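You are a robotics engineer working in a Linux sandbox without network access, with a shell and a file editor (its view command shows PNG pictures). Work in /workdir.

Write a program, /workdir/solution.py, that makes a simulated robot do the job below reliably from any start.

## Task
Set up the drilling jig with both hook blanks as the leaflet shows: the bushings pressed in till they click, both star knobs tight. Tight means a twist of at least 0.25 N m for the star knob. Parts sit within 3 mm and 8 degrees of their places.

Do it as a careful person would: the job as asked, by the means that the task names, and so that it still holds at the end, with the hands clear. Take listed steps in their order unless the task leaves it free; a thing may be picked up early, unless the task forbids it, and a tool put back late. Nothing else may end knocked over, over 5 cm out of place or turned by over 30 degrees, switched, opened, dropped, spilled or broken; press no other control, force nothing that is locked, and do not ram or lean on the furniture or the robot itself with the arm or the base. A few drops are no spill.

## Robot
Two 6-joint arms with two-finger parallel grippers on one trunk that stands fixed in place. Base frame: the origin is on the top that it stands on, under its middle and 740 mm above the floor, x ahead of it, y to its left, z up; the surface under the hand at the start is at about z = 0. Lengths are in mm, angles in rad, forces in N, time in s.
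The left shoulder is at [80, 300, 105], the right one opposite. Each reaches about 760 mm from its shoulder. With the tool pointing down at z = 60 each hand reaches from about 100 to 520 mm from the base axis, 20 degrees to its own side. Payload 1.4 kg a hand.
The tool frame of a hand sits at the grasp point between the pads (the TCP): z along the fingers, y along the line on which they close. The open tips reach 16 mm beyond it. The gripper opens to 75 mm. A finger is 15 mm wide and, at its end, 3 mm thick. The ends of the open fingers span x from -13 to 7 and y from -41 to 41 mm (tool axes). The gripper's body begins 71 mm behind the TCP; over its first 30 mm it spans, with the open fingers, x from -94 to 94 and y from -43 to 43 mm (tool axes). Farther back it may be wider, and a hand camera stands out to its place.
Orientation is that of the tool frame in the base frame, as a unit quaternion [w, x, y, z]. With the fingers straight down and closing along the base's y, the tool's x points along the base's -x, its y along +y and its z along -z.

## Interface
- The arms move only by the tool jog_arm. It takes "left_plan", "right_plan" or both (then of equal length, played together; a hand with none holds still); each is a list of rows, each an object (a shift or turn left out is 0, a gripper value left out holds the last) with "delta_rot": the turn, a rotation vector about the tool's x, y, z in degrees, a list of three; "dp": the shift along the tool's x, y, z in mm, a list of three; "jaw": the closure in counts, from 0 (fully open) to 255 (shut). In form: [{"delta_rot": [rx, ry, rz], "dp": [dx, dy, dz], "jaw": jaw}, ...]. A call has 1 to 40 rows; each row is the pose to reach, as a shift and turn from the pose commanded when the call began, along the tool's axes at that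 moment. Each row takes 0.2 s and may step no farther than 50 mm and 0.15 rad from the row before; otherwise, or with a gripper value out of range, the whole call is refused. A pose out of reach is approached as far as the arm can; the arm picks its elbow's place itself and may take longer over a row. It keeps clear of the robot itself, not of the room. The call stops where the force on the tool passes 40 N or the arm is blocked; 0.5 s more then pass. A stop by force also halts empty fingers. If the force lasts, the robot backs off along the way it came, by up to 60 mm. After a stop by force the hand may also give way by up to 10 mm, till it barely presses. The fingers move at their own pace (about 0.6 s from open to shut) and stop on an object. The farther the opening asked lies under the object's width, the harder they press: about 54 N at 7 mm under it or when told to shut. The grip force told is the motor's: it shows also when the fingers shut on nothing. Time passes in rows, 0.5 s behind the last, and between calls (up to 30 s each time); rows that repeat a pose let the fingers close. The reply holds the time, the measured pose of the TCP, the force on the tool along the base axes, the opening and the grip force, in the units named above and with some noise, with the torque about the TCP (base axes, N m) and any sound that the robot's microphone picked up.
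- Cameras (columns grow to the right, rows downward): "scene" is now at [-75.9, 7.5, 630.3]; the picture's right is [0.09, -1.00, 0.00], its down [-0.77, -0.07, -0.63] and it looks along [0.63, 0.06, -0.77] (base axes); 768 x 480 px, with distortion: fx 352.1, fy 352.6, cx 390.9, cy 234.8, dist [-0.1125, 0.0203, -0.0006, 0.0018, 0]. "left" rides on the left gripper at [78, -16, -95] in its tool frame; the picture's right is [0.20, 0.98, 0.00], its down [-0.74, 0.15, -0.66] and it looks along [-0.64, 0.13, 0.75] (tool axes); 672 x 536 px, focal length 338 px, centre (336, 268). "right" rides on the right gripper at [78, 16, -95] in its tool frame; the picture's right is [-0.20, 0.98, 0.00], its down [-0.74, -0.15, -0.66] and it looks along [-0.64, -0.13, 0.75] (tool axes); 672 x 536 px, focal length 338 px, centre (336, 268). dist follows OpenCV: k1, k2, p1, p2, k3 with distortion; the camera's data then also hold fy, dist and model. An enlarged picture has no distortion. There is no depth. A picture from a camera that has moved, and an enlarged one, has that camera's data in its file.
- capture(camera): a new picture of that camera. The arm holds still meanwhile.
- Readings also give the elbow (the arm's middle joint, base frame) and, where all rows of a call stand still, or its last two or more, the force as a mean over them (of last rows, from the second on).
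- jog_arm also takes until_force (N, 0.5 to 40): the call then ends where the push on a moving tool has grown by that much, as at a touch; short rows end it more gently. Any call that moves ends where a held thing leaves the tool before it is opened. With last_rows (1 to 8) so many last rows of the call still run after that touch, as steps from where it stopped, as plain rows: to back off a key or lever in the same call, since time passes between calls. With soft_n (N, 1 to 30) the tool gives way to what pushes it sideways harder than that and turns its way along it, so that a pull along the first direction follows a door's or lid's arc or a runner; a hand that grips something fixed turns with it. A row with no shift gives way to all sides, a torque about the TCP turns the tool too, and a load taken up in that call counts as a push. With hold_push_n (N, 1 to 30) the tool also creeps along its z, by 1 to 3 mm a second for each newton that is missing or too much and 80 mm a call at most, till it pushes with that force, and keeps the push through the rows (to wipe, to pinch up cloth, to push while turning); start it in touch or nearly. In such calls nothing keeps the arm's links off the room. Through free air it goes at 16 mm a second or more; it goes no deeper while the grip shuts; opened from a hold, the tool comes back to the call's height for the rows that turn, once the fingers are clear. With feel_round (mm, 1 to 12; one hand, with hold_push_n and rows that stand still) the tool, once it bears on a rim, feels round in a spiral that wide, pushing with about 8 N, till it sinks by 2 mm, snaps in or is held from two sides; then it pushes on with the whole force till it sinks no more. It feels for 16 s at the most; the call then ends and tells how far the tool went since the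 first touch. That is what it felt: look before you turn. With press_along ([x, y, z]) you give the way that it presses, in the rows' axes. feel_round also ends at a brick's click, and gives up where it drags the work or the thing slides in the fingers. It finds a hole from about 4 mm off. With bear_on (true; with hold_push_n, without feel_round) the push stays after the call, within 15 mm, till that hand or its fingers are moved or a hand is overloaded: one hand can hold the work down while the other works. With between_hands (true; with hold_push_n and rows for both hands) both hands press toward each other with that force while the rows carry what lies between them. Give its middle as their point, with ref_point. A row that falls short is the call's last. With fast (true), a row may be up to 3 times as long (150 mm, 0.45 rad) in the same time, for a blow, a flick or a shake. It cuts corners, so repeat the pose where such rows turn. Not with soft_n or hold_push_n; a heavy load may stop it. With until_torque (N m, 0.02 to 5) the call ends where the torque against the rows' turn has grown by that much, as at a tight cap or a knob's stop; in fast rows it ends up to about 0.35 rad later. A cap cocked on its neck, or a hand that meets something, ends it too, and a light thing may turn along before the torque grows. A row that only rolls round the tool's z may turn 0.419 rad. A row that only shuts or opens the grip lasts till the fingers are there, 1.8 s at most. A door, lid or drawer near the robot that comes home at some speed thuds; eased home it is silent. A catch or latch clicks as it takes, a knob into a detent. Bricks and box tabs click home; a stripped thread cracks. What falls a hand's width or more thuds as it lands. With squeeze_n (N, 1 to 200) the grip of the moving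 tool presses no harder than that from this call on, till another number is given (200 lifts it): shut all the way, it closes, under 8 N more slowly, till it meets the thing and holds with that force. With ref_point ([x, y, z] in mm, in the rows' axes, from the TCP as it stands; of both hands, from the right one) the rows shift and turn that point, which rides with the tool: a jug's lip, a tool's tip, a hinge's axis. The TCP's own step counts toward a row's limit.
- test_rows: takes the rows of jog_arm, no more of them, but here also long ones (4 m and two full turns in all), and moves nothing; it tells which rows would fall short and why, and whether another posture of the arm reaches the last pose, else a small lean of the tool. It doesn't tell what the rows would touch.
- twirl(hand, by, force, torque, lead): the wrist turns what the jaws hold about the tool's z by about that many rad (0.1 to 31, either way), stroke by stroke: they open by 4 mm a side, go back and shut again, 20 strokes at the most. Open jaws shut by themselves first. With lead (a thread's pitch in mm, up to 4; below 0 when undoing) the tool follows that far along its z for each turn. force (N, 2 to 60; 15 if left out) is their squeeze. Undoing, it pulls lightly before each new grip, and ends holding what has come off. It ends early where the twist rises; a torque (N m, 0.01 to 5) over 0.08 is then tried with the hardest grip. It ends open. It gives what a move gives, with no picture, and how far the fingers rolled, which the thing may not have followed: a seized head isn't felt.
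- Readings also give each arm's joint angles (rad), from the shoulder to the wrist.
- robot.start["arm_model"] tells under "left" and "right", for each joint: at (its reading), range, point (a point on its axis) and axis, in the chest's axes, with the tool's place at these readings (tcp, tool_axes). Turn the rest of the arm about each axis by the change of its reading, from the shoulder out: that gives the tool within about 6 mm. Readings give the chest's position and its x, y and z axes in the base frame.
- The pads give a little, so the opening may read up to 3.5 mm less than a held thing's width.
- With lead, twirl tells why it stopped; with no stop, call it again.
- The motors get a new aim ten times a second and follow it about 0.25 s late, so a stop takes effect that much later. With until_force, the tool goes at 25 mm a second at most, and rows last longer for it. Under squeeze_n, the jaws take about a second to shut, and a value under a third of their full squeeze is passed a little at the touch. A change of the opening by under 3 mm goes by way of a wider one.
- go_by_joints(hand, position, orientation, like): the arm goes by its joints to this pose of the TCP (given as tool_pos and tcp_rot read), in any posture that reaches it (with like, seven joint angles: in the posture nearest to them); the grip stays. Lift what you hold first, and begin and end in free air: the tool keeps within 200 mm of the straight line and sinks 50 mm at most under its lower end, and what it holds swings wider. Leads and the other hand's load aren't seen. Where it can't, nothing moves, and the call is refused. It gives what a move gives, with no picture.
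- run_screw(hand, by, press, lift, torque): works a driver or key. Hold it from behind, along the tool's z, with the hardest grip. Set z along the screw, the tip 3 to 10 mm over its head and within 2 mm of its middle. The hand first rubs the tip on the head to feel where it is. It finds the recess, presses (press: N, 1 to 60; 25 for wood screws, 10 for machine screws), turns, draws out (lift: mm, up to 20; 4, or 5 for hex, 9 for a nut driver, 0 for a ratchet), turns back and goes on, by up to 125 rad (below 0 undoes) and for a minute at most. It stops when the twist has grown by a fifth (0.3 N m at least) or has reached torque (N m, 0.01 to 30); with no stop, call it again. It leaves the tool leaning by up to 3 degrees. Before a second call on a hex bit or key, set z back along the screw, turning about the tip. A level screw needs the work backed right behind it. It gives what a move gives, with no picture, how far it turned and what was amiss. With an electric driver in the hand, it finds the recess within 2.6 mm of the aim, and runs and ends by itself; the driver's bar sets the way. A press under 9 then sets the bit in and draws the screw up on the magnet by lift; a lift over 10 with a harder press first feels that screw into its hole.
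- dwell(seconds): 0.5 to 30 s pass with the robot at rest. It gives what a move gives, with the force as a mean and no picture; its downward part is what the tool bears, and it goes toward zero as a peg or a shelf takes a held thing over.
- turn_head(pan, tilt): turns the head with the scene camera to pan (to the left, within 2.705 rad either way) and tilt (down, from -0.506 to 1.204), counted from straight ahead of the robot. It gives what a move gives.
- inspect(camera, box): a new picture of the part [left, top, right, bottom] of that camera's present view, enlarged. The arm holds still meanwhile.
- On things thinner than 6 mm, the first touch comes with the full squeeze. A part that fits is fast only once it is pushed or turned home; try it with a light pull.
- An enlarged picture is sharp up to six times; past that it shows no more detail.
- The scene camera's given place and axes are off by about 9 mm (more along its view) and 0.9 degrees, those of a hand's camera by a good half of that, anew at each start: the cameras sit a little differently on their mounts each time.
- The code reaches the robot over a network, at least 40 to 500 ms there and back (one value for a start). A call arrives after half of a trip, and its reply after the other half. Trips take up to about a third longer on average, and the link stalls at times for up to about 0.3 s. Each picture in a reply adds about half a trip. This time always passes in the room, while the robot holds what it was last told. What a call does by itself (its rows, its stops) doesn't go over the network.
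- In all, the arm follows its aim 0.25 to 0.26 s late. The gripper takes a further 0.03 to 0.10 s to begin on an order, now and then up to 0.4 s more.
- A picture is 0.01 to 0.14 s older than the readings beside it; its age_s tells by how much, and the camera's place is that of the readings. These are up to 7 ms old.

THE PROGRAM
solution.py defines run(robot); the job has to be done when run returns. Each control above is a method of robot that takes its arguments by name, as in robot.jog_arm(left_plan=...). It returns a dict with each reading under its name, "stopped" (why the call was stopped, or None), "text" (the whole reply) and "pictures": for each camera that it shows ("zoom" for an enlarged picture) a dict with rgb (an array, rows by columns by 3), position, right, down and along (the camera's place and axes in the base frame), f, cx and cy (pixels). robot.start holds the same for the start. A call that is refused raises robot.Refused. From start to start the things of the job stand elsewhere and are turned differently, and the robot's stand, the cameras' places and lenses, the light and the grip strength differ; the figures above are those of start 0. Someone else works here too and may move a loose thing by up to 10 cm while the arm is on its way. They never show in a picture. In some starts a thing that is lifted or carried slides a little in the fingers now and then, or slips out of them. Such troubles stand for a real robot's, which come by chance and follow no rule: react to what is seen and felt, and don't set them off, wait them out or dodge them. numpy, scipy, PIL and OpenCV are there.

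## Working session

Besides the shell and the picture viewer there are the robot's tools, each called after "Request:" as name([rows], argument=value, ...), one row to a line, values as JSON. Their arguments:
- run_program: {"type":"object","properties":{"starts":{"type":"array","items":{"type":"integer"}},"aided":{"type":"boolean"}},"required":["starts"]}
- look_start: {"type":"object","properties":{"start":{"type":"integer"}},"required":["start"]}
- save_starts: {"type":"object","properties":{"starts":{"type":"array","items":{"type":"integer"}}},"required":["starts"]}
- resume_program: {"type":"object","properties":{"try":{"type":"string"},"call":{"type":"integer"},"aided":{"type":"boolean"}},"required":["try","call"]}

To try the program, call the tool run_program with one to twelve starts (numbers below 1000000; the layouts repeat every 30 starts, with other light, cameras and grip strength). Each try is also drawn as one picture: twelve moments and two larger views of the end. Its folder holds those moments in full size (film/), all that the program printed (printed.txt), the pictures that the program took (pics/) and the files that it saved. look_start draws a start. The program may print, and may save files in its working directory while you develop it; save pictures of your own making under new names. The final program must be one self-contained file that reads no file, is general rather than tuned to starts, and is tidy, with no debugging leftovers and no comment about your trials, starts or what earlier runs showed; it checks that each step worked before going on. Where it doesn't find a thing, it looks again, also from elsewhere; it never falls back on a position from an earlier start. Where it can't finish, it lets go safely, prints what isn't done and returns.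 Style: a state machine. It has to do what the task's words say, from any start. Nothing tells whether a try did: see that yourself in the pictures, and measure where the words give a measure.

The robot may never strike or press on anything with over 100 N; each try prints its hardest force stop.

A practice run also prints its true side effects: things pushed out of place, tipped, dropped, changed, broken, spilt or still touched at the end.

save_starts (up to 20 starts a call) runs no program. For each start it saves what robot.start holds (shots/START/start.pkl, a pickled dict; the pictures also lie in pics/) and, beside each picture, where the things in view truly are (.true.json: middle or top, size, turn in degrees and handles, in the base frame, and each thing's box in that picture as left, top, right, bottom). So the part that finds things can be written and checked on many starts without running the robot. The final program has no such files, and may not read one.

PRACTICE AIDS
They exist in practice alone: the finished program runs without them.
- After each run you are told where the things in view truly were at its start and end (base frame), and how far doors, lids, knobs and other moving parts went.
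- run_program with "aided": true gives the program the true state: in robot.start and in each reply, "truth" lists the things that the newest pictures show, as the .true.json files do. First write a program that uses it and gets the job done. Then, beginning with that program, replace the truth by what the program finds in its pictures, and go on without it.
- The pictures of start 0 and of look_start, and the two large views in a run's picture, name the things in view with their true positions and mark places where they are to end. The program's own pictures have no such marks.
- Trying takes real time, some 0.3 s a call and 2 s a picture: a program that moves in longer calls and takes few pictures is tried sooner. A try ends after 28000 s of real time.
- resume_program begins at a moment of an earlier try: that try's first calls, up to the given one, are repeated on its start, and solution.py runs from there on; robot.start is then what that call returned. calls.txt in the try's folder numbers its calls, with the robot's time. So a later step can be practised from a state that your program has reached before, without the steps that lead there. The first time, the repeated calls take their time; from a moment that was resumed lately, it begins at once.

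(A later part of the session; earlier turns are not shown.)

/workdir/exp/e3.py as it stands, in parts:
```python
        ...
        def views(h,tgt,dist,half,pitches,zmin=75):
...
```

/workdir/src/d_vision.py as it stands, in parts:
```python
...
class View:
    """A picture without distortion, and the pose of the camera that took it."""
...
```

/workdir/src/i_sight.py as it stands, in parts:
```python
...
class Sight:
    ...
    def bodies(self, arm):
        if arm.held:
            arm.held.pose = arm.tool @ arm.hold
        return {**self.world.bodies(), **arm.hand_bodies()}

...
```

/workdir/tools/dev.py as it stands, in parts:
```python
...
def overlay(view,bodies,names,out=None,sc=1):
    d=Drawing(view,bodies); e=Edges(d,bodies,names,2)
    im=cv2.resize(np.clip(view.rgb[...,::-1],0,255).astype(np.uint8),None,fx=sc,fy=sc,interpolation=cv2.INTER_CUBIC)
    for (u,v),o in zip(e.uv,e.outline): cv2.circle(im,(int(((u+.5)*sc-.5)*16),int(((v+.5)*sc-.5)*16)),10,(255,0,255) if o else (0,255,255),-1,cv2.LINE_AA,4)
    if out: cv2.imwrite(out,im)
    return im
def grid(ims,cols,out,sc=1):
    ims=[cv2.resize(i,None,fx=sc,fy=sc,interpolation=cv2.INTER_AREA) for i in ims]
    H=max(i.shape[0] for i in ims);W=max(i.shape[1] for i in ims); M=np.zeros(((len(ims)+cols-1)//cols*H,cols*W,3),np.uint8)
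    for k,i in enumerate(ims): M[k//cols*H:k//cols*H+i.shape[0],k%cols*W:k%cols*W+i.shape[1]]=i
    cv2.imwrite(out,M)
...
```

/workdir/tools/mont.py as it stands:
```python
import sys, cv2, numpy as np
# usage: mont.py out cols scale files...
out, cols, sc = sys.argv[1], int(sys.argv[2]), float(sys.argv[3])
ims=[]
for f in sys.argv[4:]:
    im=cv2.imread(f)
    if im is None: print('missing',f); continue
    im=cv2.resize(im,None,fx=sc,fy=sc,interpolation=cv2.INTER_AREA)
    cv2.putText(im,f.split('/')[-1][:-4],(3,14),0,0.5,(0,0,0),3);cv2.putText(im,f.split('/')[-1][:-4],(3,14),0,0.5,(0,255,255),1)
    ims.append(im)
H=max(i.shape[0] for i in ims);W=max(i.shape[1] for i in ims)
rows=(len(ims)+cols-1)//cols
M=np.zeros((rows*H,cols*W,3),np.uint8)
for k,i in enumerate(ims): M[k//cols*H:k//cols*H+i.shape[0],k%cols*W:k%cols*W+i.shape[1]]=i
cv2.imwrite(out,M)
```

Request:
run_program(starts=[8,0], aided=true)

```text
start 8: the program ran to its end; ended at 268 s after 195 calls; force stops 0; side effects: none; picture: runs/010_start8/film.png
truly, at the start (base frame, mm): red nest plate middle [358.0, 248.0, 23.0], turned 0.0 degrees; guide bar middle [358.0, -132.0, 24.0], turned 0.0 degrees; hook blank middle [234.0, 337.0, 21.0], turned -18.0 degrees; hook blank middle [342.0, 359.0, 21.0], turned -129.0 degrees; drill bushing middle [259.0, -257.0, 20.0], turned 53.0 degrees; star knob middle [325.0, -287.0, 24.0], turned -103.0 degrees; drill bushing middle [200.0, -232.0, 9.0], turned 67.0 degrees; star knob middle [212.0, -45.0, 13.0], turned 136.0 degrees; jig base middle [373.0, 48.0, 41.0], turned -90.0 degrees; jig build board middle [358.0, 48.0, 11.0], turned -90.0 degrees; drilling jig leaflet middle [624.0, 65.0, 133.0], turned -91.0 degrees
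truly, at the end (base frame, mm): red nest plate middle [375.0, 49.0, 33.0], turned -90.0 degrees; guide bar middle [368.0, 48.0, 53.0], turned 90.0 degrees; hook blank middle [376.0, 6.0, 39.0], turned -91.0 degrees; hook blank middle [375.0, 92.0, 38.0], turned -90.0 degrees; drill bushing middle [368.0, 91.0, 58.0], turned 135.0 degrees; star knob middle [325.0, -287.0, 24.0], turned -103.0 degrees; drill bushing middle [369.0, 5.0, 58.0], turned -164.0 degrees; star knob middle [186.0, -125.0, 13.0], turned -173.0 degrees; jig base middle [373.0, 48.0, 41.0], turned -90.0 degrees; jig build board middle [358.0, 48.0, 11.0], turned -90.0 degrees; drilling jig leaflet middle [624.0, 65.0, 133.0], turned -91.0 degrees
 CHECK right bushing 
      fit118 182_right.png board sup 0.53 n1144 [ 1.04 -1.72  2.24] [ 0.51 -1.   -0.48] 0.1s
      fit119 182_right.png drill bushing 0 sup 0.79 n122 [ 1.13 -0.85  0.87] [ 0.29 -0.87  0.04] 0.1s
   check 0.7868852459016393 [ 1.27 -0.8   1.07] [ 0.98 -0.9   0.68]
== [39] call 181 t249 CHOOSE right bushing 
== [40] call 181 t249 APPROACH left knob left lean 8 cost 0.2 final True
    #182 t254.9 jog_a r n24  tool [  75.52 -337.96  277.39] F [2.5, -0.2, 1.5] Tz 0.0 w 75.0 0.0  
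    #183 t255.7 jog_a r n1  tool [  69.39 -348.57  284.81] F [0.3, 1.6, 0.2] Tz -0.03 w 75.0 0.1  
    #184 t258.9 jog_a l n12  tool [-147.44  -93.28   87.99] F [-2.0, 4.0, -1.8] Tz -0.03 w 52.9 0.2  
      fit120 186_left.png board sup 0.53 n699 [ 2.38 -0.79  0.23] [0.25 0.24 0.23] 0.1s
      fit121 187_zoom.png star knob 1 sup 0.62 n163 [1.65 0.19 0.05] [-0.    0.07 -0.21] 0.1s
== [41] call 186 t259 GRASP left knob left lean 7 cost 0.2 final True
    #187 t260.5 jog_a l n2  tool [-145.88  -92.24   52.68] F [-0.1, -0.1, 0.6] Tz 0.0 w 52.9 0.1  
      fit122 189_left.png board sup 0.52 n663 [ 2.7  -1.69  0.12] [0.12 0.17 0.37] 0.1s
      fit123 190_zoom.png star knob 1 sup 0.58 n159 [ 0.38 -0.53  0.04] [-0.07  0.13  0.23] 0.1s
    #190 t262.7 jog_a l n4 {'until_force': 14} tool [-144.9   -93.64   27.3 ] F [0.5, -1.0, 2.0] Tz 0.02 w 52.9 0.0  
    #191 t264.2 jog_a l n1  tool [-144.8   -93.34   26.83] F [0.3, -0.1, 1.7] Tz -0.04 w 37.2 58.9  
    #192 t265.5 jog_a l n3  tool [-145.06  -93.02   48.6 ] F [-0.4, 0.5, -1.7] Tz 0.0 w 37.2 59.2  
      fit124 194_left.png board sup 0.54 n706 [ 1.83 -1.39 -0.37] [0.11 0.24 0.18] 0.1s
      fit125 195_zoom.png star knob 1 sup 0.77 n100 [ 0.95 -0.07 -0.45] [-0.04  0.72 -0.34] 0.1s
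== [42] call 194 t266 CARRY left knob 
    #195 t268.3 jog_a l n8  tool [-27.68  29.25 122.68] F [-2.1, 0.5, -0.1] Tz -0.02 w 0.0 45.2 stopped in row 8 (left hand): the held thing left the tool; the commanded pose is now the measured one heard: thud | stopped in row 8 (left hand): the held thing left the tool; the commanded pose is now the measured one
CARRY: the left arm was stopped: stopped in row 8 (left hand): the held thing left the tool; the commanded pose is now the measured one
== [43] call 195 t268 RECOVER left knob 
left errors [-13.19  -2.58   3.11] [-0.03 -0.17  0.6   0.1  -0.12 -3.7   2.64 -2.58] mount [ 73.63 -14.4  -88.62]
right errors [-3.84  5.54 -1.41] [-0.29 -0.82 -0.83  0.26 -0.24 -1.06 -1.23 -3.82] mount [ 75.69  14.7  -92.55]

start 0: the program ran to its end; ended at 370 s after 232 calls; force stops 0; side effects: dj knob1 is still touched; picture: runs/010_start0/film.png
truly, at the start (base frame, mm): red nest plate middle [308.0, 248.0, 23.0], turned 0.0 degrees; guide bar middle [308.0, -132.0, 24.0], turned 0.0 degrees; hook blank middle [148.0, 134.0, 16.0], turned -14.0 degrees; hook blank middle [379.0, 426.0, 10.0], turned -16.0 degrees; drill bushing middle [318.0, -278.0, 20.0], turned 8.0 degrees; star knob middle [158.0, -303.0, 13.0], turned 145.0 degrees; drill bushing middle [415.0, 9.0, 20.0], turned -135.0 degrees; star knob middle [426.0, -50.0, 24.0], turned -115.0 degrees; jig base middle [323.0, 48.0, 41.0], turned -90.0 degrees; jig build board middle [308.0, 48.0, 11.0], turned -90.0 degrees; drilling jig leaflet middle [577.0, 6.0, 133.0], turned -88.0 degrees
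truly, at the end (base frame, mm): red nest plate middle [327.0, 48.0, 33.0], turned -90.0 degrees; guide bar middle [319.0, 48.0, 53.0], turned 90.0 degrees; hook blank middle [327.0, 5.0, 38.0], turned -90.0 degrees; hook blank middle [327.0, 91.0, 38.0], turned -90.0 degrees; drill bushing middle [319.0, 91.0, 58.0], turned 166.0 degrees; star knob middle [158.0, -303.0, 13.0], turned 145.0 degrees; drill bushing middle [319.0, 5.0, 58.0], turned -132.0 degrees; star knob middle [319.0, 146.0, 78.0], turned -110.0 degrees; jig base middle [323.0, 48.0, 41.0], turned -90.0 degrees; jig build board middle [308.0, 48.0, 11.0], turned -90.0 degrees; drilling jig leaflet middle [577.0, 6.0, 133.0], turned -88.0 degrees
   #215 t339.1 jog_a l n2  tool [116.81 -94.83  63.21] F [3.2, -2.4, 1.8] Tz 0.03 w 52.9 0.0  
      fit149 217_left.png board sup 0.78 n272 [1.89 4.02 2.99] [-0.33  0.19  0.26] 0.1s
      fit150 218_zoom.png star knob 1 sup 0.68 n148 [-3.06 -3.47 -2.7 ] [ 0.17  0.04 -0.08] 0.1s
    #218 t341.5 jog_a l n3 {'until_force': 14} tool [116.82 -97.99  36.81] F [0.3, -1.0, 1.6] Tz 0.0 w 52.9 0.0  
    #219 t343.2 jog_a l n1  tool [116.61 -98.28  36.71] F [0.6, -0.2, 2.2] Tz 0.0 w 37.4 53.8  
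    #220 t344.5 jog_a l n3  tool [118.41 -99.48  61.9 ] F [-3.8, 3.6, -1.3] Tz 0.0 w 37.4 53.5  
      fit151 222_left.png board sup 0.84 n269 [-0.05  0.6  -0.17] [ 0.14  0.14 -0.01] 0.1s
      fit152 223_zoom.png star knob 1 sup 0.84 n116 [0.27 1.   0.35] [-0.41  0.03 -0.11] 0.1s
== [45] call 222 t344 CARRY left knob 
    #223 t347.4 jog_a l n6  tool [  6.31 102.97 112.67] F [2.1, -1.2, 1.1] Tz 0.01 w 37.4 53.9  
    #224 t348.5 jog_a l n2  tool [  3.74 101.46 103.13] F [1.5, -1.6, 0.5] Tz 0.0 w 37.4 53.9  
== [46] call 224 t348 INSERT left knob 
      fit153 226_left.png board sup 0.80 n937 [ 2.03 -0.13 -0.01] [-0.22  0.17 -0.32] 0.1s
      fit154 226_left.png base sup 0.89 n284 [-0.26  0.09  0.42] [0.01 0.21 0.03] 0.1s
      fit155 227_zoom.png star knob 1 sup 0.81 n118 [ 0.12 -0.02 -0.13] [0.14 0.05 0.16] 0.1s
   aim [3.76 2.69 4.  ] [ 3.6  -2.54 -3.94]
    #227 t350.4 jog_a l n1  tool [ 5.32 99.11 99.85] F [1.8, -1.4, 1.5] Tz 0.04 w 37.4 53.5  
      fit156 229_left.png board sup 0.82 n962 [-0.17 -0.12  0.09] [0.04 0.1  0.07] 0.1s
      fit157 229_left.png base sup 0.91 n277 [-0.13  0.05  0.15] [0.07 0.14 0.02] 0.1s
      fit158 230_zoom.png star knob 1 sup 0.84 n117 [ 0.06 -0.01 -0.06] [0.02 0.02 0.02] 0.1s
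   aim [0.19 0.33 0.42] [-0.08 -0.27 -0.31]
    #230 t369.0 jog_a l n2 {'hold_push_n': 10, 'feel_round': 3, 'press_along': [0.3921915956239205, -0.0043605414376314084, 0.9198732184384617]} tool [  6.19 100.71  90.75] F [-0.6, 0.1, 11.2] Tz -0.1 w 37.4 54.0  the left tool went since the first touch: [0.5, 0.0, -0.7]
      fit159 232_left.png board sup 0.80 n914 [ 1.65  1.26 -1.74] [ 0.17  0.17 -0.3 ] 0.1s
      fit160 233_zoom.png star knob 1 sup 0.80 n116 [ 0.22  0.03 -0.62] [-0.28  4.31  0.46] 0.1s
   in [-0.2   0.65  9.09] [-1.07 -0.33  8.42]
left errors [10.64 -3.48  1.45] [ 0.   -0.94 -0.93  0.73  0.28  0.27  0.58  0.78] mount [ 76.09 -15.8  -86.43]
right errors [26.56 -4.42 -2.73] [-0.51 -0.82  0.97  0.21 -0.23  1.94 -0.41 -0.34] mount [  81.33   18.83 -104.01]
```

```bash
cd /workdir; for r in 010_start8 010_start0; do echo $r; grep -E "^==|aim|feel_round|   in |check|stopped|heard" runs/$r/printed.txt | sed -E "s/'press_along': \[[^]]*\]//" | cut -c1-260; done
```

```text
010_start8
== [0] call 0 t0 ORIENT  
== [1] call 17 t27 SURVEY  
== [2] call 22 t27 CHOOSE  
== [3] call 22 t27 APPROACH nest plate left lean 8 cost 1.9 final True
== [4] call 24 t31 GRASP nest plate left lean 8 cost 1.9 final True
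== [5] call 30 t37 CARRY nest plate 
== [6] call 32 t42 INSERT nest plate 
   aim [1.8  1.01 3.82] [ 1.66 -0.98 -3.29]
   aim [0.56 0.61 1.88] [ 0.33 -0.57 -1.47]
    #36 t48.0 jog_a l n2 {'hold_push_n': 10, 'feel_round': 3, } tool [17.23  4.82 53.61] F [3.5, -2.2, 4.6] Tz 0.01 w 51.0 58.8 stopped in row 2 (left hand): it sank and bears again, or is held from two sides; the commanded pose is now the measured one the lef
   in [ 0.11  1.73 10.99] [-0.58  1.26  5.  ]
== [7] call 40 t51 CHECK nest plate 
   check 0.9179331306990881 [0.46 1.38 0.72] [-0.38  1.17 -0.71]
== [8] call 41 t51 CHOOSE nest plate 
== [9] call 41 t51 APPROACH left blank left lean -15 cost 2.8 final True
== [10] call 44 t57 GRASP left blank left lean -15 cost 2.9 final True
== [11] call 53 t63 CARRY left blank 
== [12] call 55 t67 INSERT left blank 
   aim [1.65 0.44 2.89] [-1.64 -0.43 -2.85]
   aim [1.69 0.79 4.56] [ 1.26 -0.31  2.66]
   aim [1.04 1.16 2.19] [0.74 0.92 1.02]
   aim [1.06 0.42 2.63] [-0.56 -0.28 -1.54]
    #67 t90.4 jog_a l n2 {'hold_push_n': 10, 'feel_round': 3, } tool [ 8.5 56.9 54.5] F [-0.2, -1.6, 7.2] Tz 0.06 w 23.0 59.0  the left tool went since the first touch: [-0.7, -0.2, 0.9]
   in [0.66 1.31 8.07] [-1.48 -0.45 -1.01]
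== [13] call 70 t92 INSERT left blank 
   aim [0.89 0.91 5.67] [ 0.56 -0.53  4.86]
    #73 t110.4 jog_a l n2 {'hold_push_n': 10, 'feel_round': 3, } tool [ 8.75 53.26 54.85] F [1.5, -2.6, 6.8] Tz 0.03 w 23.0 59.3  the left tool went since the first touch: [-0.4, -0.1, 0.0]
   in [-0.73  1.45 -1.11] [-1.3   0.57 -3.77]
== [14] call 78 t114 CHECK left blank 
   check 0.635593220338983 [-0.94 -0.24  4.7 ] [-2.53 -1.39  2.03]
== [15] call 79 t114 CHOOSE left blank 
== [16] call 79 t114 APPROACH right blank left lean 8 cost 2.6 final True
== [17] call 82 t119 GRASP right blank left lean 8 cost 2.6 final True
== [18] call 91 t125 CARRY right blank 
== [19] call 93 t130 INSERT right blank 
   aim [1.42 0.66 4.8 ] [ 0.57  0.24 -3.84]
   aim [0.74 1.39 2.48] [ 0.56 -1.3   2.12]
   aim [0.55 0.28 0.64] [-0.37 -0.14  0.29]
    #102 t152.5 jog_a l n2 {'hold_push_n': 10, 'feel_round': 3, } tool [  9.26 -33.3   54.4 ] F [2.6, -1.8, 8.7] Tz 0.02 w 23.0 58.9  the left tool went since the first touch: [-0.1, 0.0, 0.3]
   in [ 1.39 -1.41  1.09] [ 0.04 -2.01 -2.11]
== [20] call 107 t156 CHECK right blank 
   check 0.7865168539325843 [ 1.14 -2.4  -0.46] [ 1.01 -2.61 -1.05]
== [21] call 108 t156 CHOOSE right blank 
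== [22] call 108 t156 APPROACH guide bar right lean 22 cost 1.4 final True
== [23] call 111 t162 GRASP guide bar right lean 22 cost 1.5 final True
== [24] call 118 t168 CARRY guide bar 
== [25] call 120 t174 INSERT guide bar 
   aim [1.37 3.99 2.73] [-0.45  3.82  1.33]
   aim [1.62 1.74 2.2 ] [0.43 1.57 1.8 ]
   aim [0.28 0.31 2.75] [-0.05  0.24 -1.73]
    #126 t194.9 jog_a r n2 {'hold_push_n': 10, 'feel_round': 3, } tool [ 8.59 -4.28 72.13] F [-1.1, -5.6, 4.9] Tz -0.02 w 27.4 59.0  the right tool went since the first touch: [0.0, 0.1, -0.4]
   in [ 0.83 -1.26 12.15] [ 0.06 -1.34 10.23]
== [26] call 130 t198 CHECK guide bar 
   check 0.9488372093023256 [3.01 0.2  1.81] [ 1.21 -0.06 -2.09]
== [27] call 131 t198 CHOOSE guide bar 
== [28] call 131 t198 APPROACH left bushing right lean -7 cost 0.5 final True
== [29] call 134 t202 GRASP left bushing right lean -7 cost 0.5 final True
== [30] call 142 t207 CARRY left bushing 
== [31] call 144 t214 INSERT left bushing 
   aim [2.   0.6  5.24] [-1.82 -0.46 -4.92]
   aim [0.22 1.4  1.66] [ 0.18 -1.3   1.54]
   aim [0.55 0.4  0.7 ] [-0.48 -0.32  0.66]
    #153 t223.7 jog_a r n2 {'hold_push_n': 25, 'feel_round': 3, } tool [ 11.04 -44.05  76.47] F [0.9, 3.4, 7.0] Tz 0.01 w 16.5 58.6 stopped in row 2 (right hand): it sank and bears again, or is held from two sides; the commanded pose is now the measured one th
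   in [ 1.47 -1.75  1.51] [ 0.59 -2.01  0.56]
== [32] call 158 t227 CHECK left bushing 
   check 0.8985507246376812 [ 0.62 -1.86 -0.61] [ 0.2  -1.95 -1.07]
== [33] call 159 t227 CHOOSE left bushing 
== [34] call 159 t227 APPROACH right bushing right lean -23 cost 2.9 final True
== [35] call 162 t231 GRASP right bushing right lean -23 cost 2.9 final True
== [36] call 170 t236 CARRY right bushing 
== [37] call 172 t241 INSERT right bushing 
   aim [0.55 0.21 3.15] [ 0.52 -0.19 -3.11]
    #175 t245.1 jog_a r n2 {'hold_push_n': 25, 'feel_round': 3, } tool [ 9.11 42.98 79.54] F [-3.3, -3.9, 1.7] Tz 0.03 w 16.5 58.8 stopped in row 2 (right hand): it sank and bears again, or is held from two sides; the commanded pose is now the measured one the
   in [ 1.71 -0.81  1.88] [ 1.29 -0.94  1.45]
== [38] call 180 t249 CHECK right bushing 
   check 0.7868852459016393 [ 1.27 -0.8   1.07] [ 0.98 -0.9   0.68]
== [39] call 181 t249 CHOOSE right bushing 
== [40] call 181 t249 APPROACH left knob left lean 8 cost 0.2 final True
== [41] call 186 t259 GRASP left knob left lean 7 cost 0.2 final True
== [42] call 194 t266 CARRY left knob 
    #195 t268.3 jog_a l n8  tool [-27.68  29.25 122.68] F [-2.1, 0.5, -0.1] Tz -0.02 w 0.0 45.2 stopped in row 8 (left hand): the held thing left the tool; the commanded pose is now the measured one heard: thud | stopped in row 8 (left hand): the held thing le
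CARRY: the left arm was stopped: stopped in row 8 (left hand): the held thing left the tool; the commanded pose is now the measured one
== [43] call 195 t268 RECOVER left knob 
010_start0
== [0] call 0 t0 ORIENT  
== [1] call 17 t29 SURVEY  
== [2] call 22 t29 CHOOSE  
== [3] call 22 t29 APPROACH nest plate left lean 8 cost 1.4 final True
== [4] call 24 t33 GRASP nest plate left lean 8 cost 1.4 final True
== [5] call 31 t40 CARRY nest plate 
== [6] call 33 t45 INSERT nest plate 
   aim [2.52 0.91 5.01] [ 1.48 -0.68 -4.55]
   aim [2.05 0.29 0.42] [-0.93 -0.03  0.19]
   aim [0.31 0.42 2.05] [-0.06 -0.36  1.46]
    #39 t63.0 jog_a l n2 {'hold_push_n': 10, 'feel_round': 3, } tool [18.04  7.09 53.33] F [2.2, -2.2, 4.5] Tz -0.04 w 51.1 54.2 stopped in row 2 (left hand): it sank and bears again, or is held from two sides; the commanded pose is now the measured one the le
   in [0.71 2.98 9.77] [0.17 2.79 7.79]
== [7] call 43 t67 CHECK nest plate 
   check 0.9176829268292683 [0.57 1.83 1.3 ] [0.26 1.77 0.36]
== [8] call 44 t67 CHOOSE nest plate 
== [9] call 44 t67 APPROACH left blank left lean -0 cost 0.1 final True
== [10] call 47 t70 GRASP left blank left lean 0 cost 0.1 final True
== [11] call 55 t77 CARRY left blank 
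== [12] call 57 t82 INSERT left blank 
   aim [0.72 1.73 2.98] [ 0.42  1.55 -2.68]
   aim [1.1  1.03 2.91] [0.84 0.85 2.67]
   aim [0.36 0.34 1.09] [-0.31 -0.31  1.08]
    #66 t104.3 jog_a l n2 {'hold_push_n': 10, 'feel_round': 3, } tool [ 9.94 51.63 60.2 ] F [-3.1, -0.6, 8.0] Tz -0.05 w 23.0 54.5  the left tool went since the first touch: [0.1, 0.3, -0.4]
   in [1.57 0.36 7.5 ] [ 0.6  -0.17  5.44]
== [13] call 69 t106 INSERT left blank 
   aim [0.71 0.4  0.78] [-0.61 -0.32  0.45]
    #72 t124.7 jog_a l n2 {'hold_push_n': 10, 'feel_round': 3, } tool [ 7.23 49.65 57.46] F [2.6, -1.0, 9.9] Tz 0.04 w 23.0 53.9  the left tool went since the first touch: [-0.4, -0.2, -2.7]
   in [0.28 2.4  7.11] [-0.3   0.08 -1.15]
== [14] call 75 t127 INSERT left blank 
   aim [1.65 1.83 5.  ] [1.3  1.74 4.06]
   aim [2.19 3.28 1.6 ] [ 2.    3.02 -0.45]
   aim [0.98 1.76 1.23] [ 0.77  1.58 -0.83]
   aim [0.72 0.48 0.31] [ 0.69  0.44 -0.22]
    #87 t151.3 jog_a l n2 {'hold_push_n': 10, 'feel_round': 3, } tool [ 7.54 48.32 54.28] F [2.0, 0.5, 9.6] Tz 0.04 w 23.0 54.1  the left tool went since the first touch: [0.0, -0.5, 0.7]
   in [0.13 0.36 2.88] [-0.99 -0.64  0.02]
== [15] call 92 t156 CHECK left blank 
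   check 0.8571428571428571 [ 0.06 -0.54  0.77] [-0.43 -0.88 -0.01]
== [16] call 93 t156 CHOOSE left blank 
== [17] call 93 t156 APPROACH right blank left lean -0 cost 0.1 final True
== [18] call 96 t159 GRASP right blank left lean 9 cost 0.6 final True
== [19] call 104 t166 CARRY right blank 
== [20] call 106 t171 INSERT right blank 
   aim [1.93 2.06 2.05] [ 1.79  1.97 -1.87]
   aim [0.5 0.2 1.1] [-0.4   0.14  1.04]
    #112 t177.3 jog_a l n2 {'hold_push_n': 10, 'feel_round': 3, } tool [ 10.29 -35.3   54.47] F [0.3, -0.7, 2.4] Tz 0.0 w 23.0 54.6 stopped in row 2 (left hand): it sank and bears again, or is held from two sides; the commanded pose is now the measured one the
   in [ 2.05 -0.34  0.21] [ 1.35 -1.05 -2.24]
== [21] call 117 t182 CHECK right blank 
   check 0.8404255319148937 [0.27 1.19 1.57] [-0.21  0.61  0.43]
== [22] call 118 t182 CHOOSE right blank 
== [23] call 118 t182 APPROACH guide bar right lean 8 cost 0.3 final True
== [24] call 121 t189 GRASP guide bar right lean 7 cost 0.3 final True
== [25] call 128 t195 CARRY guide bar 
== [26] call 130 t201 INSERT guide bar 
   aim [1.58 1.74 4.82] [ 0.96  1.57 -2.93]
   aim [1.59 1.25 1.72] [0.88 1.16 1.46]
   aim [0.39 0.92 0.56] [-0.22 -0.9   0.39]
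    #136 t222.7 jog_a r n2 {'hold_push_n': 10, 'feel_round': 3, } tool [10.18 -3.2  63.65] F [2.2, 4.3, 8.8] Tz -0.1 w 27.4 54.1  the right tool went since the first touch: [-0.1, -0.3, -0.8]
   in [0.96 1.17 2.04] [0.39 1.09 0.14]
== [27] call 140 t228 CHECK guide bar 
   check 0.9547325102880658 [0.88 0.62 1.66] [0.4  0.57 0.88]
== [28] call 141 t228 CHOOSE guide bar 
== [29] call 141 t228 APPROACH left bushing right lean -7 cost 0.3 final True
== [30] call 144 t231 GRASP left bushing right lean -8 cost 0.3 final True
== [31] call 152 t237 CARRY left bushing 
== [32] call 154 t241 INSERT left bushing 
   aim [1.53 1.05 4.54] [ 1.43  0.93 -4.43]
   aim [0.96 0.28 1.09] [-0.83  0.21 -0.97]
    #160 t261.6 jog_a r n2 {'hold_push_n': 25, 'feel_round': 3, } tool [  8.02 -43.71  84.21] F [-0.9, -1.5, 5.8] Tz 0.0 w 16.6 53.7  the right tool went since the first touch: [0.0, -0.7, -0.3]
   in [ 3.42 -0.16 12.03] [ 1.03 -0.86  9.5 ]
== [33] call 163 t264 INSERT left bushing 
   aim [0.99 0.5  2.33] [0.63 0.31 2.02]
    #166 t281.7 jog_a r n2 {'hold_push_n': 25, 'feel_round': 3, } tool [  7.66 -45.04  86.01] F [2.3, 2.2, 8.2] Tz 0.05 w 16.6 54.1  the right tool went since the first touch: [0.1, -0.7, 0.1]
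   in [-0.86 -0.74 11.03] [-1.5  -1.23 10.66]
== [34] call 169 t284 INSERT left bushing 
   aim [7.59 1.66 2.19] [7.08 1.42 1.68]
   aim [5.54 0.56 2.18] [ 5.24 -0.45  1.86]
   aim [1.71 0.14 1.92] [1.62 0.04 1.9 ]
   aim [0.51 1.94 0.78] [ 0.49 -1.88 -0.7 ]
    #182 t294.2 jog_a r n2 {'hold_push_n': 25, 'feel_round': 3, } tool [  9.37 -45.35  76.77] F [-0.5, 2.9, 7.4] Tz -0.02 w 16.6 54.2 stopped in row 2 (right hand): it sank and bears again, or is held from two sides; the commanded pose is now the measured one 
   in [ 1.03 -0.33  2.43] [ 0.24 -0.8   1.81]
== [35] call 187 t299 CHECK left bushing 
   check 0.896551724137931 [-0.08  0.97 -2.13] [-0.34  0.68 -2.52]
== [36] call 188 t299 CHOOSE left bushing 
== [37] call 188 t299 APPROACH right bushing right lean -7 cost 0.9 final True
== [38] call 191 t304 GRASP right bushing right lean -8 cost 0.9 final True
== [39] call 199 t311 CARRY right bushing 
== [40] call 201 t319 INSERT right bushing 
   aim [0.84 0.69 2.69] [-0.76  0.56 -2.63]
    #204 t322.7 jog_a r n2 {'hold_push_n': 25, 'feel_round': 3, } tool [10.65 39.47 76.96] F [0.0, 2.6, 6.6] Tz 0.01 w 16.9 54.3 stopped in row 2 (right hand): it sank and bears again, or is held from two sides; the commanded pose is now the measured one the r
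   in [ 1.5  -0.33  2.64] [ 0.97 -0.52  2.07]
== [41] call 209 t328 CHECK right bushing 
   check 0.9876543209876543 [ 0.8  -0.04  1.53] [ 0.55 -0.1   1.25]
== [42] call 210 t328 CHOOSE right bushing 
== [43] call 210 t328 APPROACH left knob left lean 15 cost 1.2 final True
== [44] call 214 t337 GRASP left knob left lean 23 cost 1.7 final True
== [45] call 222 t344 CARRY left knob 
== [46] call 224 t348 INSERT left knob 
   aim [3.76 2.69 4.  ] [ 3.6  -2.54 -3.94]
   aim [0.19 0.33 0.42] [-0.08 -0.27 -0.31]
    #230 t369.0 jog_a l n2 {'hold_push_n': 10, 'feel_round': 3, } tool [  6.19 100.71  90.75] F [-0.6, 0.1, 11.2] Tz -0.1 w 37.4 54.0  the left tool went since the first touch: [0.5, 0.0, -0.7]
   in [-0.2   0.65  9.09] [-1.07 -0.33  8.42]
```

View /workdir/runs/010_start0/film.png

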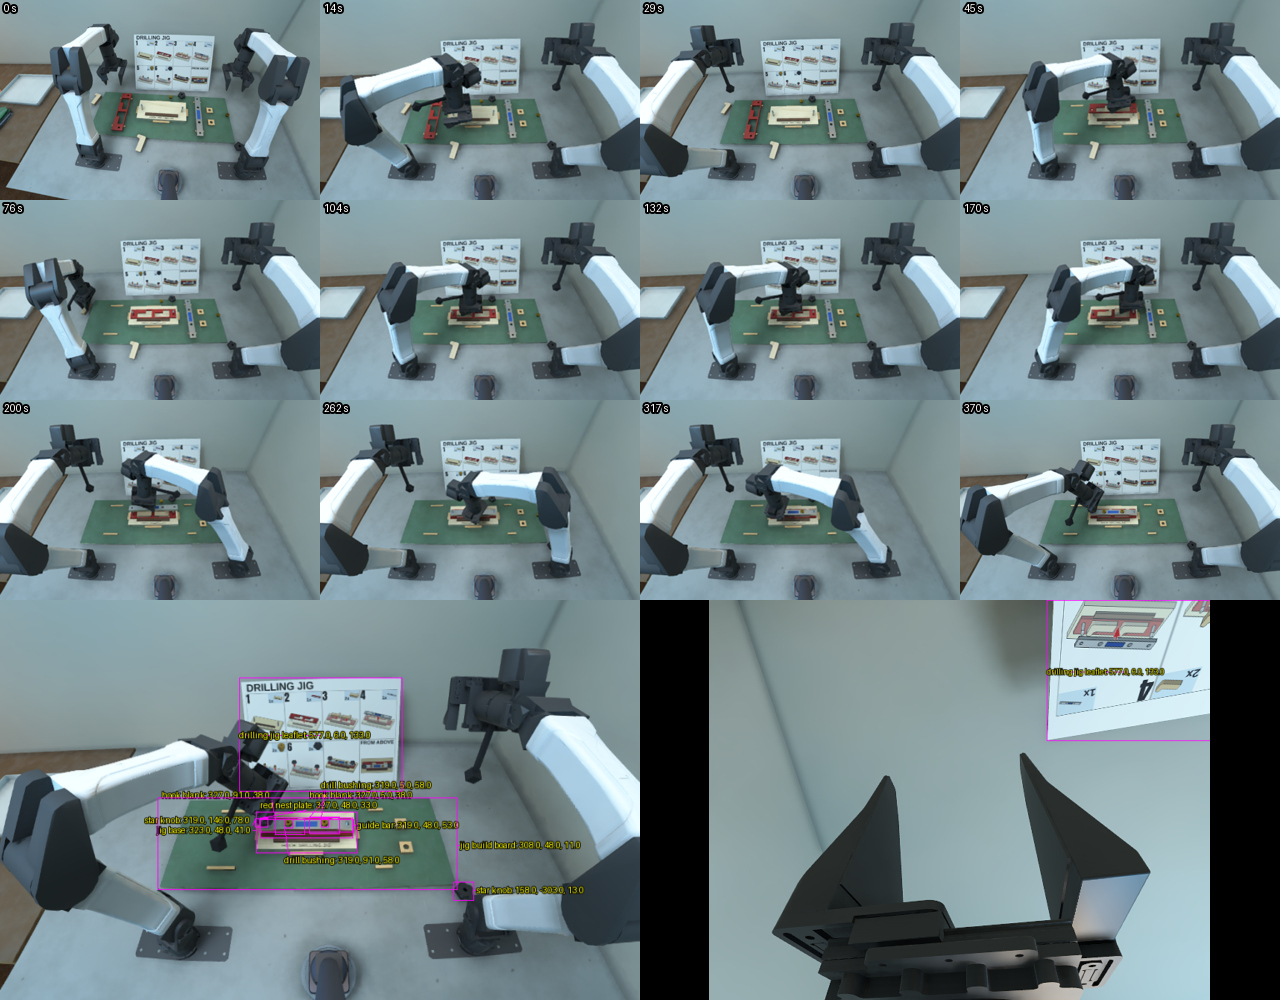

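```bash
cd /workdir; python - <<'E'
import pickle
for r in ('010_start8','010_start0'):
    L=pickle.load(open(f'runs/{r}/log.pkl','rb'))
    for k,(c,kw,rep) in enumerate(L['calls']):
        if 'feel_round' in kw:
            print(r,k+1,[l for l in rep['text'].split('\n') if not l.startswith(('time:', 'left_', 'right_', 'chest', 'head', 'left joints', 'right joints', 'truth'))], [k for k in rep if 'went' in k or 'heard' in k], rep.get('left_mean force'), rep.get('right_mean force'))
E
ls runs/010_start0 runs/010_start0/pics | head -30; grep -n -A12 "left bushing $" runs/010_start0/printed.txt | sed -n 40,120p | cut -c1-200
```

```text
010_start8 36 ['the left tool went since the first touch: [0.1, 0.0, -19.3]', 'stopped in row 2 (left hand): it sank and bears again, or is held from two sides; the commanded pose is now the measured one'] ['the left tool went since the first touch'] [2.02, -1.59, 4.1] [-0.03, 0.44, 0.12]
010_start8 67 ['the left tool went since the first touch: [-0.7, -0.2, 0.9]'] ['the left tool went since the first touch'] [0.25, 1.19, 8.47] [-0.01, 0.08, -0.03]
010_start8 73 ['the left tool went since the first touch: [-0.4, -0.1, 0.0]'] ['the left tool went since the first touch'] [0.43, 0.36, 8.6] [0.05, 0.05, 0.0]
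010_start8 102 ['the left tool went since the first touch: [-0.1, 0.0, 0.3]'] ['the left tool went since the first touch'] [-0.08, -0.69, 8.66] [0.02, 0.1, -0.01]
010_start8 126 ['the right tool went since the first touch: [0.0, 0.1, -0.4]'] ['the right tool went since the first touch'] [0.38, 0.05, 0.25] [-0.3, -1.56, 7.24]
010_start8 153 ['the right tool went since the first touch: [0.0, -1.1, -0.6]', 'stopped in row 2 (right hand): it sank and bears again, or is held from two sides; the commanded pose is now the measured one'] ['the right tool went since the first touch'] [0.06, 0.08, 0.12] [-2.17, 1.31, 9.44]
010_start8 175 ['the right tool went since the first touch: [-0.5, -0.4, -0.9]', 'heard: snap', 'stopped in row 2 (right hand): it sank and bears again, or is held from two sides; the commanded pose is now the measured one'] ['the right tool went since the first touch', 'heard'] [0.01, 0.09, 0.1] [-2.07, 2.67, 7.83]
010_start0 39 ['the left tool went since the first touch: [-0.1, 1.6, -22.1]', 'stopped in row 2 (left hand): it sank and bears again, or is held from two sides; the commanded pose is now the measured one'] ['the left tool went since the first touch'] [-0.12, -0.11, 7.63] [-0.07, -0.02, -0.04]
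010_start0 66 ['the left tool went since the first touch: [0.1, 0.3, -0.4]'] ['the left tool went since the first touch'] [-0.64, -0.69, 8.79] [0.06, 0.03, -0.02]
010_start0 72 ['the left tool went since the first touch: [-0.4, -0.2, -2.7]'] ['the left tool went since the first touch'] [-0.3, -0.9, 8.89] [0.02, -0.02, -0.03]
010_start0 87 ['the left tool went since the first touch: [0.0, -0.5, 0.7]'] ['the left tool went since the first touch'] [-0.02, -0.82, 8.68] [-0.01, -0.02, 0.05]
010_start0 112 ['the left tool went since the first touch: [0.3, 1.4, -7.8]', 'stopped in row 2 (left hand): it sank and bears again, or is held from two sides; the commanded pose is now the measured one'] ['the left tool went since the first touch'] [0.55, -2.01, 7.0] [-0.05, 0.03, 0.11]
010_start0 136 ['the right tool went since the first touch: [-0.1, -0.3, -0.8]'] ['the right tool went since the first touch'] [0.44, 0.03, 0.23] [-0.06, 0.2, 7.04]
010_start0 160 ['the right tool went since the first touch: [0.0, -0.7, -0.3]'] ['the right tool went since the first touch'] [-0.04, -0.02, 0.11] [-1.22, 0.14, 8.6]
010_start0 166 ['the right tool went since the first touch: [0.1, -0.7, 0.1]'] ['the right tool went since the first touch'] [0.09, -0.03, 0.11] [-0.12, -0.07, 9.02]
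010_start0 182 ['the right tool went since the first touch: [0.3, 0.3, -0.9]', 'heard: snap', 'stopped in row 2 (right hand): it sank and bears again, or is held from two sides; the commanded pose is now the measured one'] ['the right tool went since the first touch', 'heard'] [0.06, -0.35, 0.0] [-2.27, 1.6, 10.39]
010_start0 204 ['the right tool went since the first touch: [0.1, 0.1, -0.8]', 'heard: snap', 'stopped in row 2 (right hand): it sank and bears again, or is held from two sides; the commanded pose is now the measured one'] ['the right tool went since the first touch', 'heard'] [0.0, -0.03, -0.08] [-0.33, 2.8, 8.57]
010_start0 230 ['the left tool went since the first touch: [0.5, 0.0, -0.7]'] ['the left tool went since the first touch'] [-1.18, 0.33, 8.81] [0.42, 0.12, 0.29]
runs/010_start0:
calls.txt
film
film.png
log.pkl
pics
printed.txt
solution.py

runs/010_start0/pics:
000_left.json
000_left.png
000_right.json
000_right.png
000_scene.json
000_scene.png
005_zoom.json
005_zoom.png
006_scene.json
006_scene.png
008_left.json
008_left.png
009_left.json
009_left.png
012_left.json
012_left.png
016_right.json
016_right.png
017_right.json
017_right.png
277-      fit125 177_right.png guide bar 0 sup 0.68 n224 [-0.   -0.1   0.09] [-0.    0.02  0.01] 0.1s
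--
293:== [35] call 187 t299 CHECK left bushing 
294-      fit132 189_right.png board sup 0.79 n1057 [-0.77  0.31  1.11] [-0.04 -0.26 -0.07] 0.1s
295-      fit133 189_right.png drill bushing 1 sup 0.90 n87 [-0.21  0.83 -2.32] [-0.86 -0.74 -0.06] 0.1s
296-   check 0.896551724137931 [-0.08  0.97 -2.13] [-0.34  0.68 -2.52]
297:== [36] call 188 t299 CHOOSE left bushing 
298-== [37] call 188 t299 APPROACH right bushing right lean -7 cost 0.9 final True
299-    #189 t304.3 jog_a r n19  tool [  10.57 -326.34   95.61] F [2.8, 0.9, 1.1] Tz 0.05 w 30.6 0.0  
300-      fit134 191_right.png board sup 0.85 n334 [-2.13 -2.02  0.66] [-0.27  0.16 -0.06] 0.0s
301-      fit135 192_zoom.png drill bushing 0 sup 0.76 n101 [-0.24 -0.31  1.07] [-0.03  0.01 -0.16] 0.1s
302-== [38] call 191 t304 GRASP right bushing right lean -8 cost 0.9 final True
303-    #192 t306.2 jog_a r n2  tool [  12.69 -325.44   61.2 ] F [-0.6, 0.2, 1.8] Tz 0.01 w 30.6 0.1  
304-      fit136 194_right.png board sup 0.89 n332 [ 0.21 -1.35 -0.33] [-0.16  0.04 -0.27] 0.0s
305-      fit137 195_zoom.png drill bushing 0 sup 0.79 n106 [-0.05  0.09  0.26] [ 0.    0.05 -0.79] 0.1s
306-    #195 t308.8 jog_a r n3 {'until_force': 14} tool [  10.94 -325.08   40.36] F [-0.2, -0.4, 1.0] Tz 0.04 w 30.6 0.0  
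307-    #196 t309.9 jog_a r n1  tool [  10.64 -325.18   40.26] F [0.9, -0.1, 1.3] Tz 0.03 w 16.9 54.0  
308-    #197 t311.0 jog_a r n2  tool [  11.75 -325.01   57.58] F [-1.2, 0.7, -1.5] Tz 0.01 w 16.9 54.3  
309-      fit138 199_right.png board sup 0.89 n303 [-0.08 -0.36  0.5 ] [-0.   -0.08  0.08] 0.0s
```

```bash
cd /workdir; P=runs/010_start0/pics; python tools/mont.py /tmp/m.png 3 0.8 $P/068_left.png $P/074_left.png $P/089_left.png $P/162_right.png $P/163_zoom.png $P/169_zoom.png $P/185_zoom.png $P/232_left.png $P/233_zoom.png
```

```text
missing runs/010_start0/pics/068_left.png
missing runs/010_start0/pics/074_left.png
missing runs/010_start0/pics/089_left.png
missing runs/010_start0/pics/162_right.png
missing runs/010_start0/pics/163_zoom.png
missing runs/010_start0/pics/185_zoom.png
missing runs/010_start0/pics/232_left.png[ WARN:0@0.006] global loadsave.cpp:275 findDecoder imread_('runs/010_start0/pics/068_left.png'): can't open/read file: check file path/integrity
[ WARN:0@0.006] global loadsave.cpp:275 findDecoder imread_('runs/010_start0/pics/074_left.png'): can't open/read file: check file path/integrity
[ WARN:0@0.006] global loadsave.cpp:275 findDecoder imread_('runs/010_start0/pics/089_left.png'): can't open/read file: check file path/integrity
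[ WARN:0@0.006] global loadsave.cpp:275 findDecoder imread_('runs/010_start0/pics/162_right.png'): can't open/read file: check file path/integrity
[ WARN:0@0.006] global loadsave.cpp:275 findDecoder imread_('runs/010_start0/pics/163_zoom.png'): can't open/read file: check file path/integrity
[ WARN:0@0.019] global loadsave.cpp:275 findDecoder imread_('runs/010_start0/pics/185_zoom.png'): can't open/read file: check file path/integrity
[ WARN:0@0.019] global loadsave.cpp:275 findDecoder imread_('runs/010_start0/pics/232_left.png'): can't open/read file: check file path/integrity
```

```bash
cd /workdir; ls runs/010_start0/pics/*.png | xargs -n1 basename | tr '\n' ' '; echo; tail -40 runs/010_start0/calls.txt | cut -c1-150
```

```text
000_left.png 000_right.png 000_scene.png 005_zoom.png 006_scene.png 008_left.png 009_left.png 012_left.png 016_right.png 017_right.png 019_right.png 022_scene.png 023_zoom.png 024_zoom.png 025_zoom.png 026_zoom.png 028_left.png 031_left.png 037_left.png 041_left.png 043_left.png 045_left.png 048_left.png 052_left.png 055_left.png 056_zoom.png 058_left.png 059_zoom.png 064_left.png 065_zoom.png 069_left.png 070_zoom.png 072_left.png 073_zoom.png 075_left.png 076_zoom.png 080_left.png 081_zoom.png 083_left.png 084_zoom.png 087_left.png 088_zoom.png 090_left.png 091_zoom.png 093_left.png 094_zoom.png 096_left.png 097_zoom.png 100_left.png 101_zoom.png 104_left.png 105_zoom.png 109_left.png 111_left.png 113_zoom.png 115_left.png 116_zoom.png 120_left.png 121_zoom.png 125_left.png 126_zoom.png 128_left.png 129_zoom.png 131_left.png 132_zoom.png 137_left.png 140_right.png 143_right.png 148_right.png 152_right.png 154_right.png 156_right.png 159_right.png 163_right.png 165_right.png 166_zoom.png 168_right.png 169_zoom.png 174_right.png 175_zoom.png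 178_right.png 179_zoom.png 181_right.png 182_zoom.png 185_right.png 186_zoom.png 188_right.png 189_zoom.png 192_right.png 193_zoom.png 195_right.png 196_zoom.png 198_right.png 199_zoom.png 201_right.png 202_zoom.png 204_right.png 205_zoom.png 208_right.png 209_zoom.png 214_right.png 216_right.png 217_zoom.png 219_right.png 220_zoom.png 224_right.png 225_zoom.png 229_right.png 230_zoom.png 232_right.png 233_zoom.png 237_right.png 241_left.png 242_zoom.png 244_left.png 245_zoom.png 249_left.png 250_zoom.png 253_left.png 254_zoom.png 256_left.png 257_zoom.png 260_left.png 261_zoom.png 
193 306.4 s capture
194 306.9 s inspect
195 308.8 s jog_arm
196 309.9 s jog_arm
197 311.0 s jog_arm
198 311.1 s capture
199 311.5 s inspect
200 317.5 s jog_arm
201 318.6 s jog_arm
202 318.8 s capture
203 319.2 s inspect
204 322.7 s jog_arm
205 322.9 s capture
206 323.3 s inspect
207 325.5 s jog_arm
208 326.8 s jog_arm
209 328.0 s jog_arm
210 328.2 s capture
211 334.1 s jog_arm
212 337.1 s jog_arm
213 337.4 s capture
214 337.7 s inspect
215 339.1 s jog_arm
216 339.3 s capture
217 339.7 s inspect
218 341.5 s jog_arm
219 343.2 s jog_arm
220 344.5 s jog_arm
221 344.7 s capture
222 345.1 s inspect
223 347.4 s jog_arm
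224 348.5 s jog_arm
225 348.7 s capture
226 349.2 s inspect
227 350.4 s jog_arm
228 350.6 s capture
229 351.1 s inspect
230 369.0 s jog_arm
231 369.2 s capture
232 369.6 s inspect
```

```bash
cd /workdir; cat >> tools/dev.py <<'E'
def load(run):
    """log of a run, with the picture files of its fits resolved"""
    run=run if run.startswith('runs') else glob.glob(f'runs/{run}*')[0]
    L=pickle.load(open(run+'/log.pkl','rb')); L['run']=run
    files=[f for f in sorted(glob.glob(run+'/pics/*.png')) if not os.path.basename(f).startswith('000_')]
    names=[f'{k+2:03d}_'+('zoom' if c=='inspect' else kw['camera'])+'.png' for k,(c,kw,r) in enumerate(L['calls']) if c in('capture','inspect')]
    L['files']=dict(zip(names,files[len(files)-len(names):])); return L
def view_of(L,meta,T): return View({**meta,'rgb':cv2.imread(L['files'][meta['file']])[...,::-1]},T.copy())
def unpacked(b): return {n:(eval(s),T) for n,(s,T) in b.items()}
def fit_args(L,k):
    f=L['fits'][k]; return [view_of(L,*v) for v in f['views']],unpacked(f['bodies']),f['names'],f['pivot'],f['sigma'],f['axes'],f['riders']
def fit_picture(L,k,sc=1):
    f=L['fits'][k]; views,bodies,names,*_=fit_args(L,k)
    moved={n:(s,f['move']@T if n in names or n in f['riders'] else T) for n,(s,T) in bodies.items()}
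    im=overlay(views[0],moved,names,sc=sc); cv2.putText(im,f"{k} {names[0]} {f['support']:.2f}",(5,20),0,.6,(0,0,255),2); return im
E
cat > tools/fits.py <<'E'
exec(open('/workdir/tools/dev.py').read())
L=load(sys.argv[1]); ks=[int(k) for k in sys.argv[4:]]
grid([fit_picture(L,k) for k in ks],int(sys.argv[2]),'/tmp/m.png',float(sys.argv[3]))
E
grep -B2 "^   in " runs/010_start0/printed.txt | grep fit | cut -c1-120
```

```text
      fit22 041_left.png board sup 0.78 n438 [ 0.41  0.13 -0.46] [ 0.08 -0.    0.21] 0.1s
      fit23 041_left.png nest plate 0 sup 0.74 n344 [ 0.04 -0.08 -0.53] [0.02 0.36 0.13] 0.1s
      fit41 068_left.png board sup 0.76 n758 [ 0.06  0.21 -1.45] [ 0.12  0.41 -0.13] 0.1s
      fit42 069_zoom.png hook blank 1 sup 0.78 n99 [-0.05  0.01 -0.1 ] [-0.17 -0.51 -0.02] 0.1s
      fit46 074_left.png board sup 0.70 n768 [-1.14 -1.31 -1.35] [-0.45  0.1  -0.08] 0.1s
      fit47 075_zoom.png hook blank 1 sup 0.70 n105 [ 0.18  0.17 -0.04] [ 0.1   1.76 -0.35] 0.1s
      fit60 089_left.png board sup 0.67 n780 [-0.79 -0.3  -0.82] [-0.24  0.31 -0.04] 0.1s
      fit61 090_zoom.png hook blank 1 sup 0.66 n67 [ 1.   -0.06 -1.43] [ 0.08 -0.2   0.03] 0.1s
      fit76 114_left.png board sup 0.71 n772 [ 0.21  1.23 -0.06] [-0.08 -0.03 -0.03] 0.1s
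      fit77 115_zoom.png hook blank 0 sup 0.71 n80 [-0.27  0.74 -0.01] [-0.87 -0.47 -0.15] 0.1s
      fit95 138_right.png board sup 0.91 n633 [ 0.69 -0.36 -0.86] [-0.08  0.37 -0.14] 0.1s
      fit96 138_right.png guide bar 0 sup 0.94 n194 [ 0.16  0.11 -0.83] [0.57 0.83 0.12] 0.1s
      fit111 162_right.png board sup 0.80 n962 [-1.94  0.71 -2.26] [-0.14  0.84  0.3 ] 0.1s
      fit112 163_zoom.png drill bushing 1 sup 0.67 n61 [ 1.06  0.25 -1.15] [-0.37  1.56 -0.02] 0.1s
      fit116 168_right.png board sup 0.78 n1071 [-0.28 -0.02 -0.43] [0.07 0.18 0.01] 0.1s
      fit117 169_zoom.png drill bushing 1 sup 0.60 n62 [-0.01  0.02 -0.04] [-0.07 -0.22 -0.01] 0.1s
      fit130 184_right.png board sup 0.73 n1045 [ 0.64 -0.13 -1.24] [0.05 0.36 0.09] 0.1s
      fit131 185_zoom.png drill bushing 1 sup 0.69 n54 [-0.29 -0.03 -0.01] [-0.07 -1.33 -0.06] 0.1s
      fit143 206_right.png board sup 0.67 n1115 [ 2.18 -1.55 -1.44] [-0.15  0.17 -0.37] 0.1s
      fit144 207_zoom.png drill bushing 0 sup 0.66 n61 [ 0.8   0.22 -1.06] [-0.18  0.12  0.02] 0.1s
      fit159 232_left.png board sup 0.80 n914 [ 1.65  1.26 -1.74] [ 0.17  0.17 -0.3 ] 0.1s
      fit160 233_zoom.png star knob 1 sup 0.80 n116 [ 0.22  0.03 -0.62] [-0.28  4.31  0.46] 0.1s
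```

```bash
cd /workdir; python tools/fits.py 010_start0 3 0.8 41 42 47 110 111 112 117 131 160
```

```text
(no output)
```

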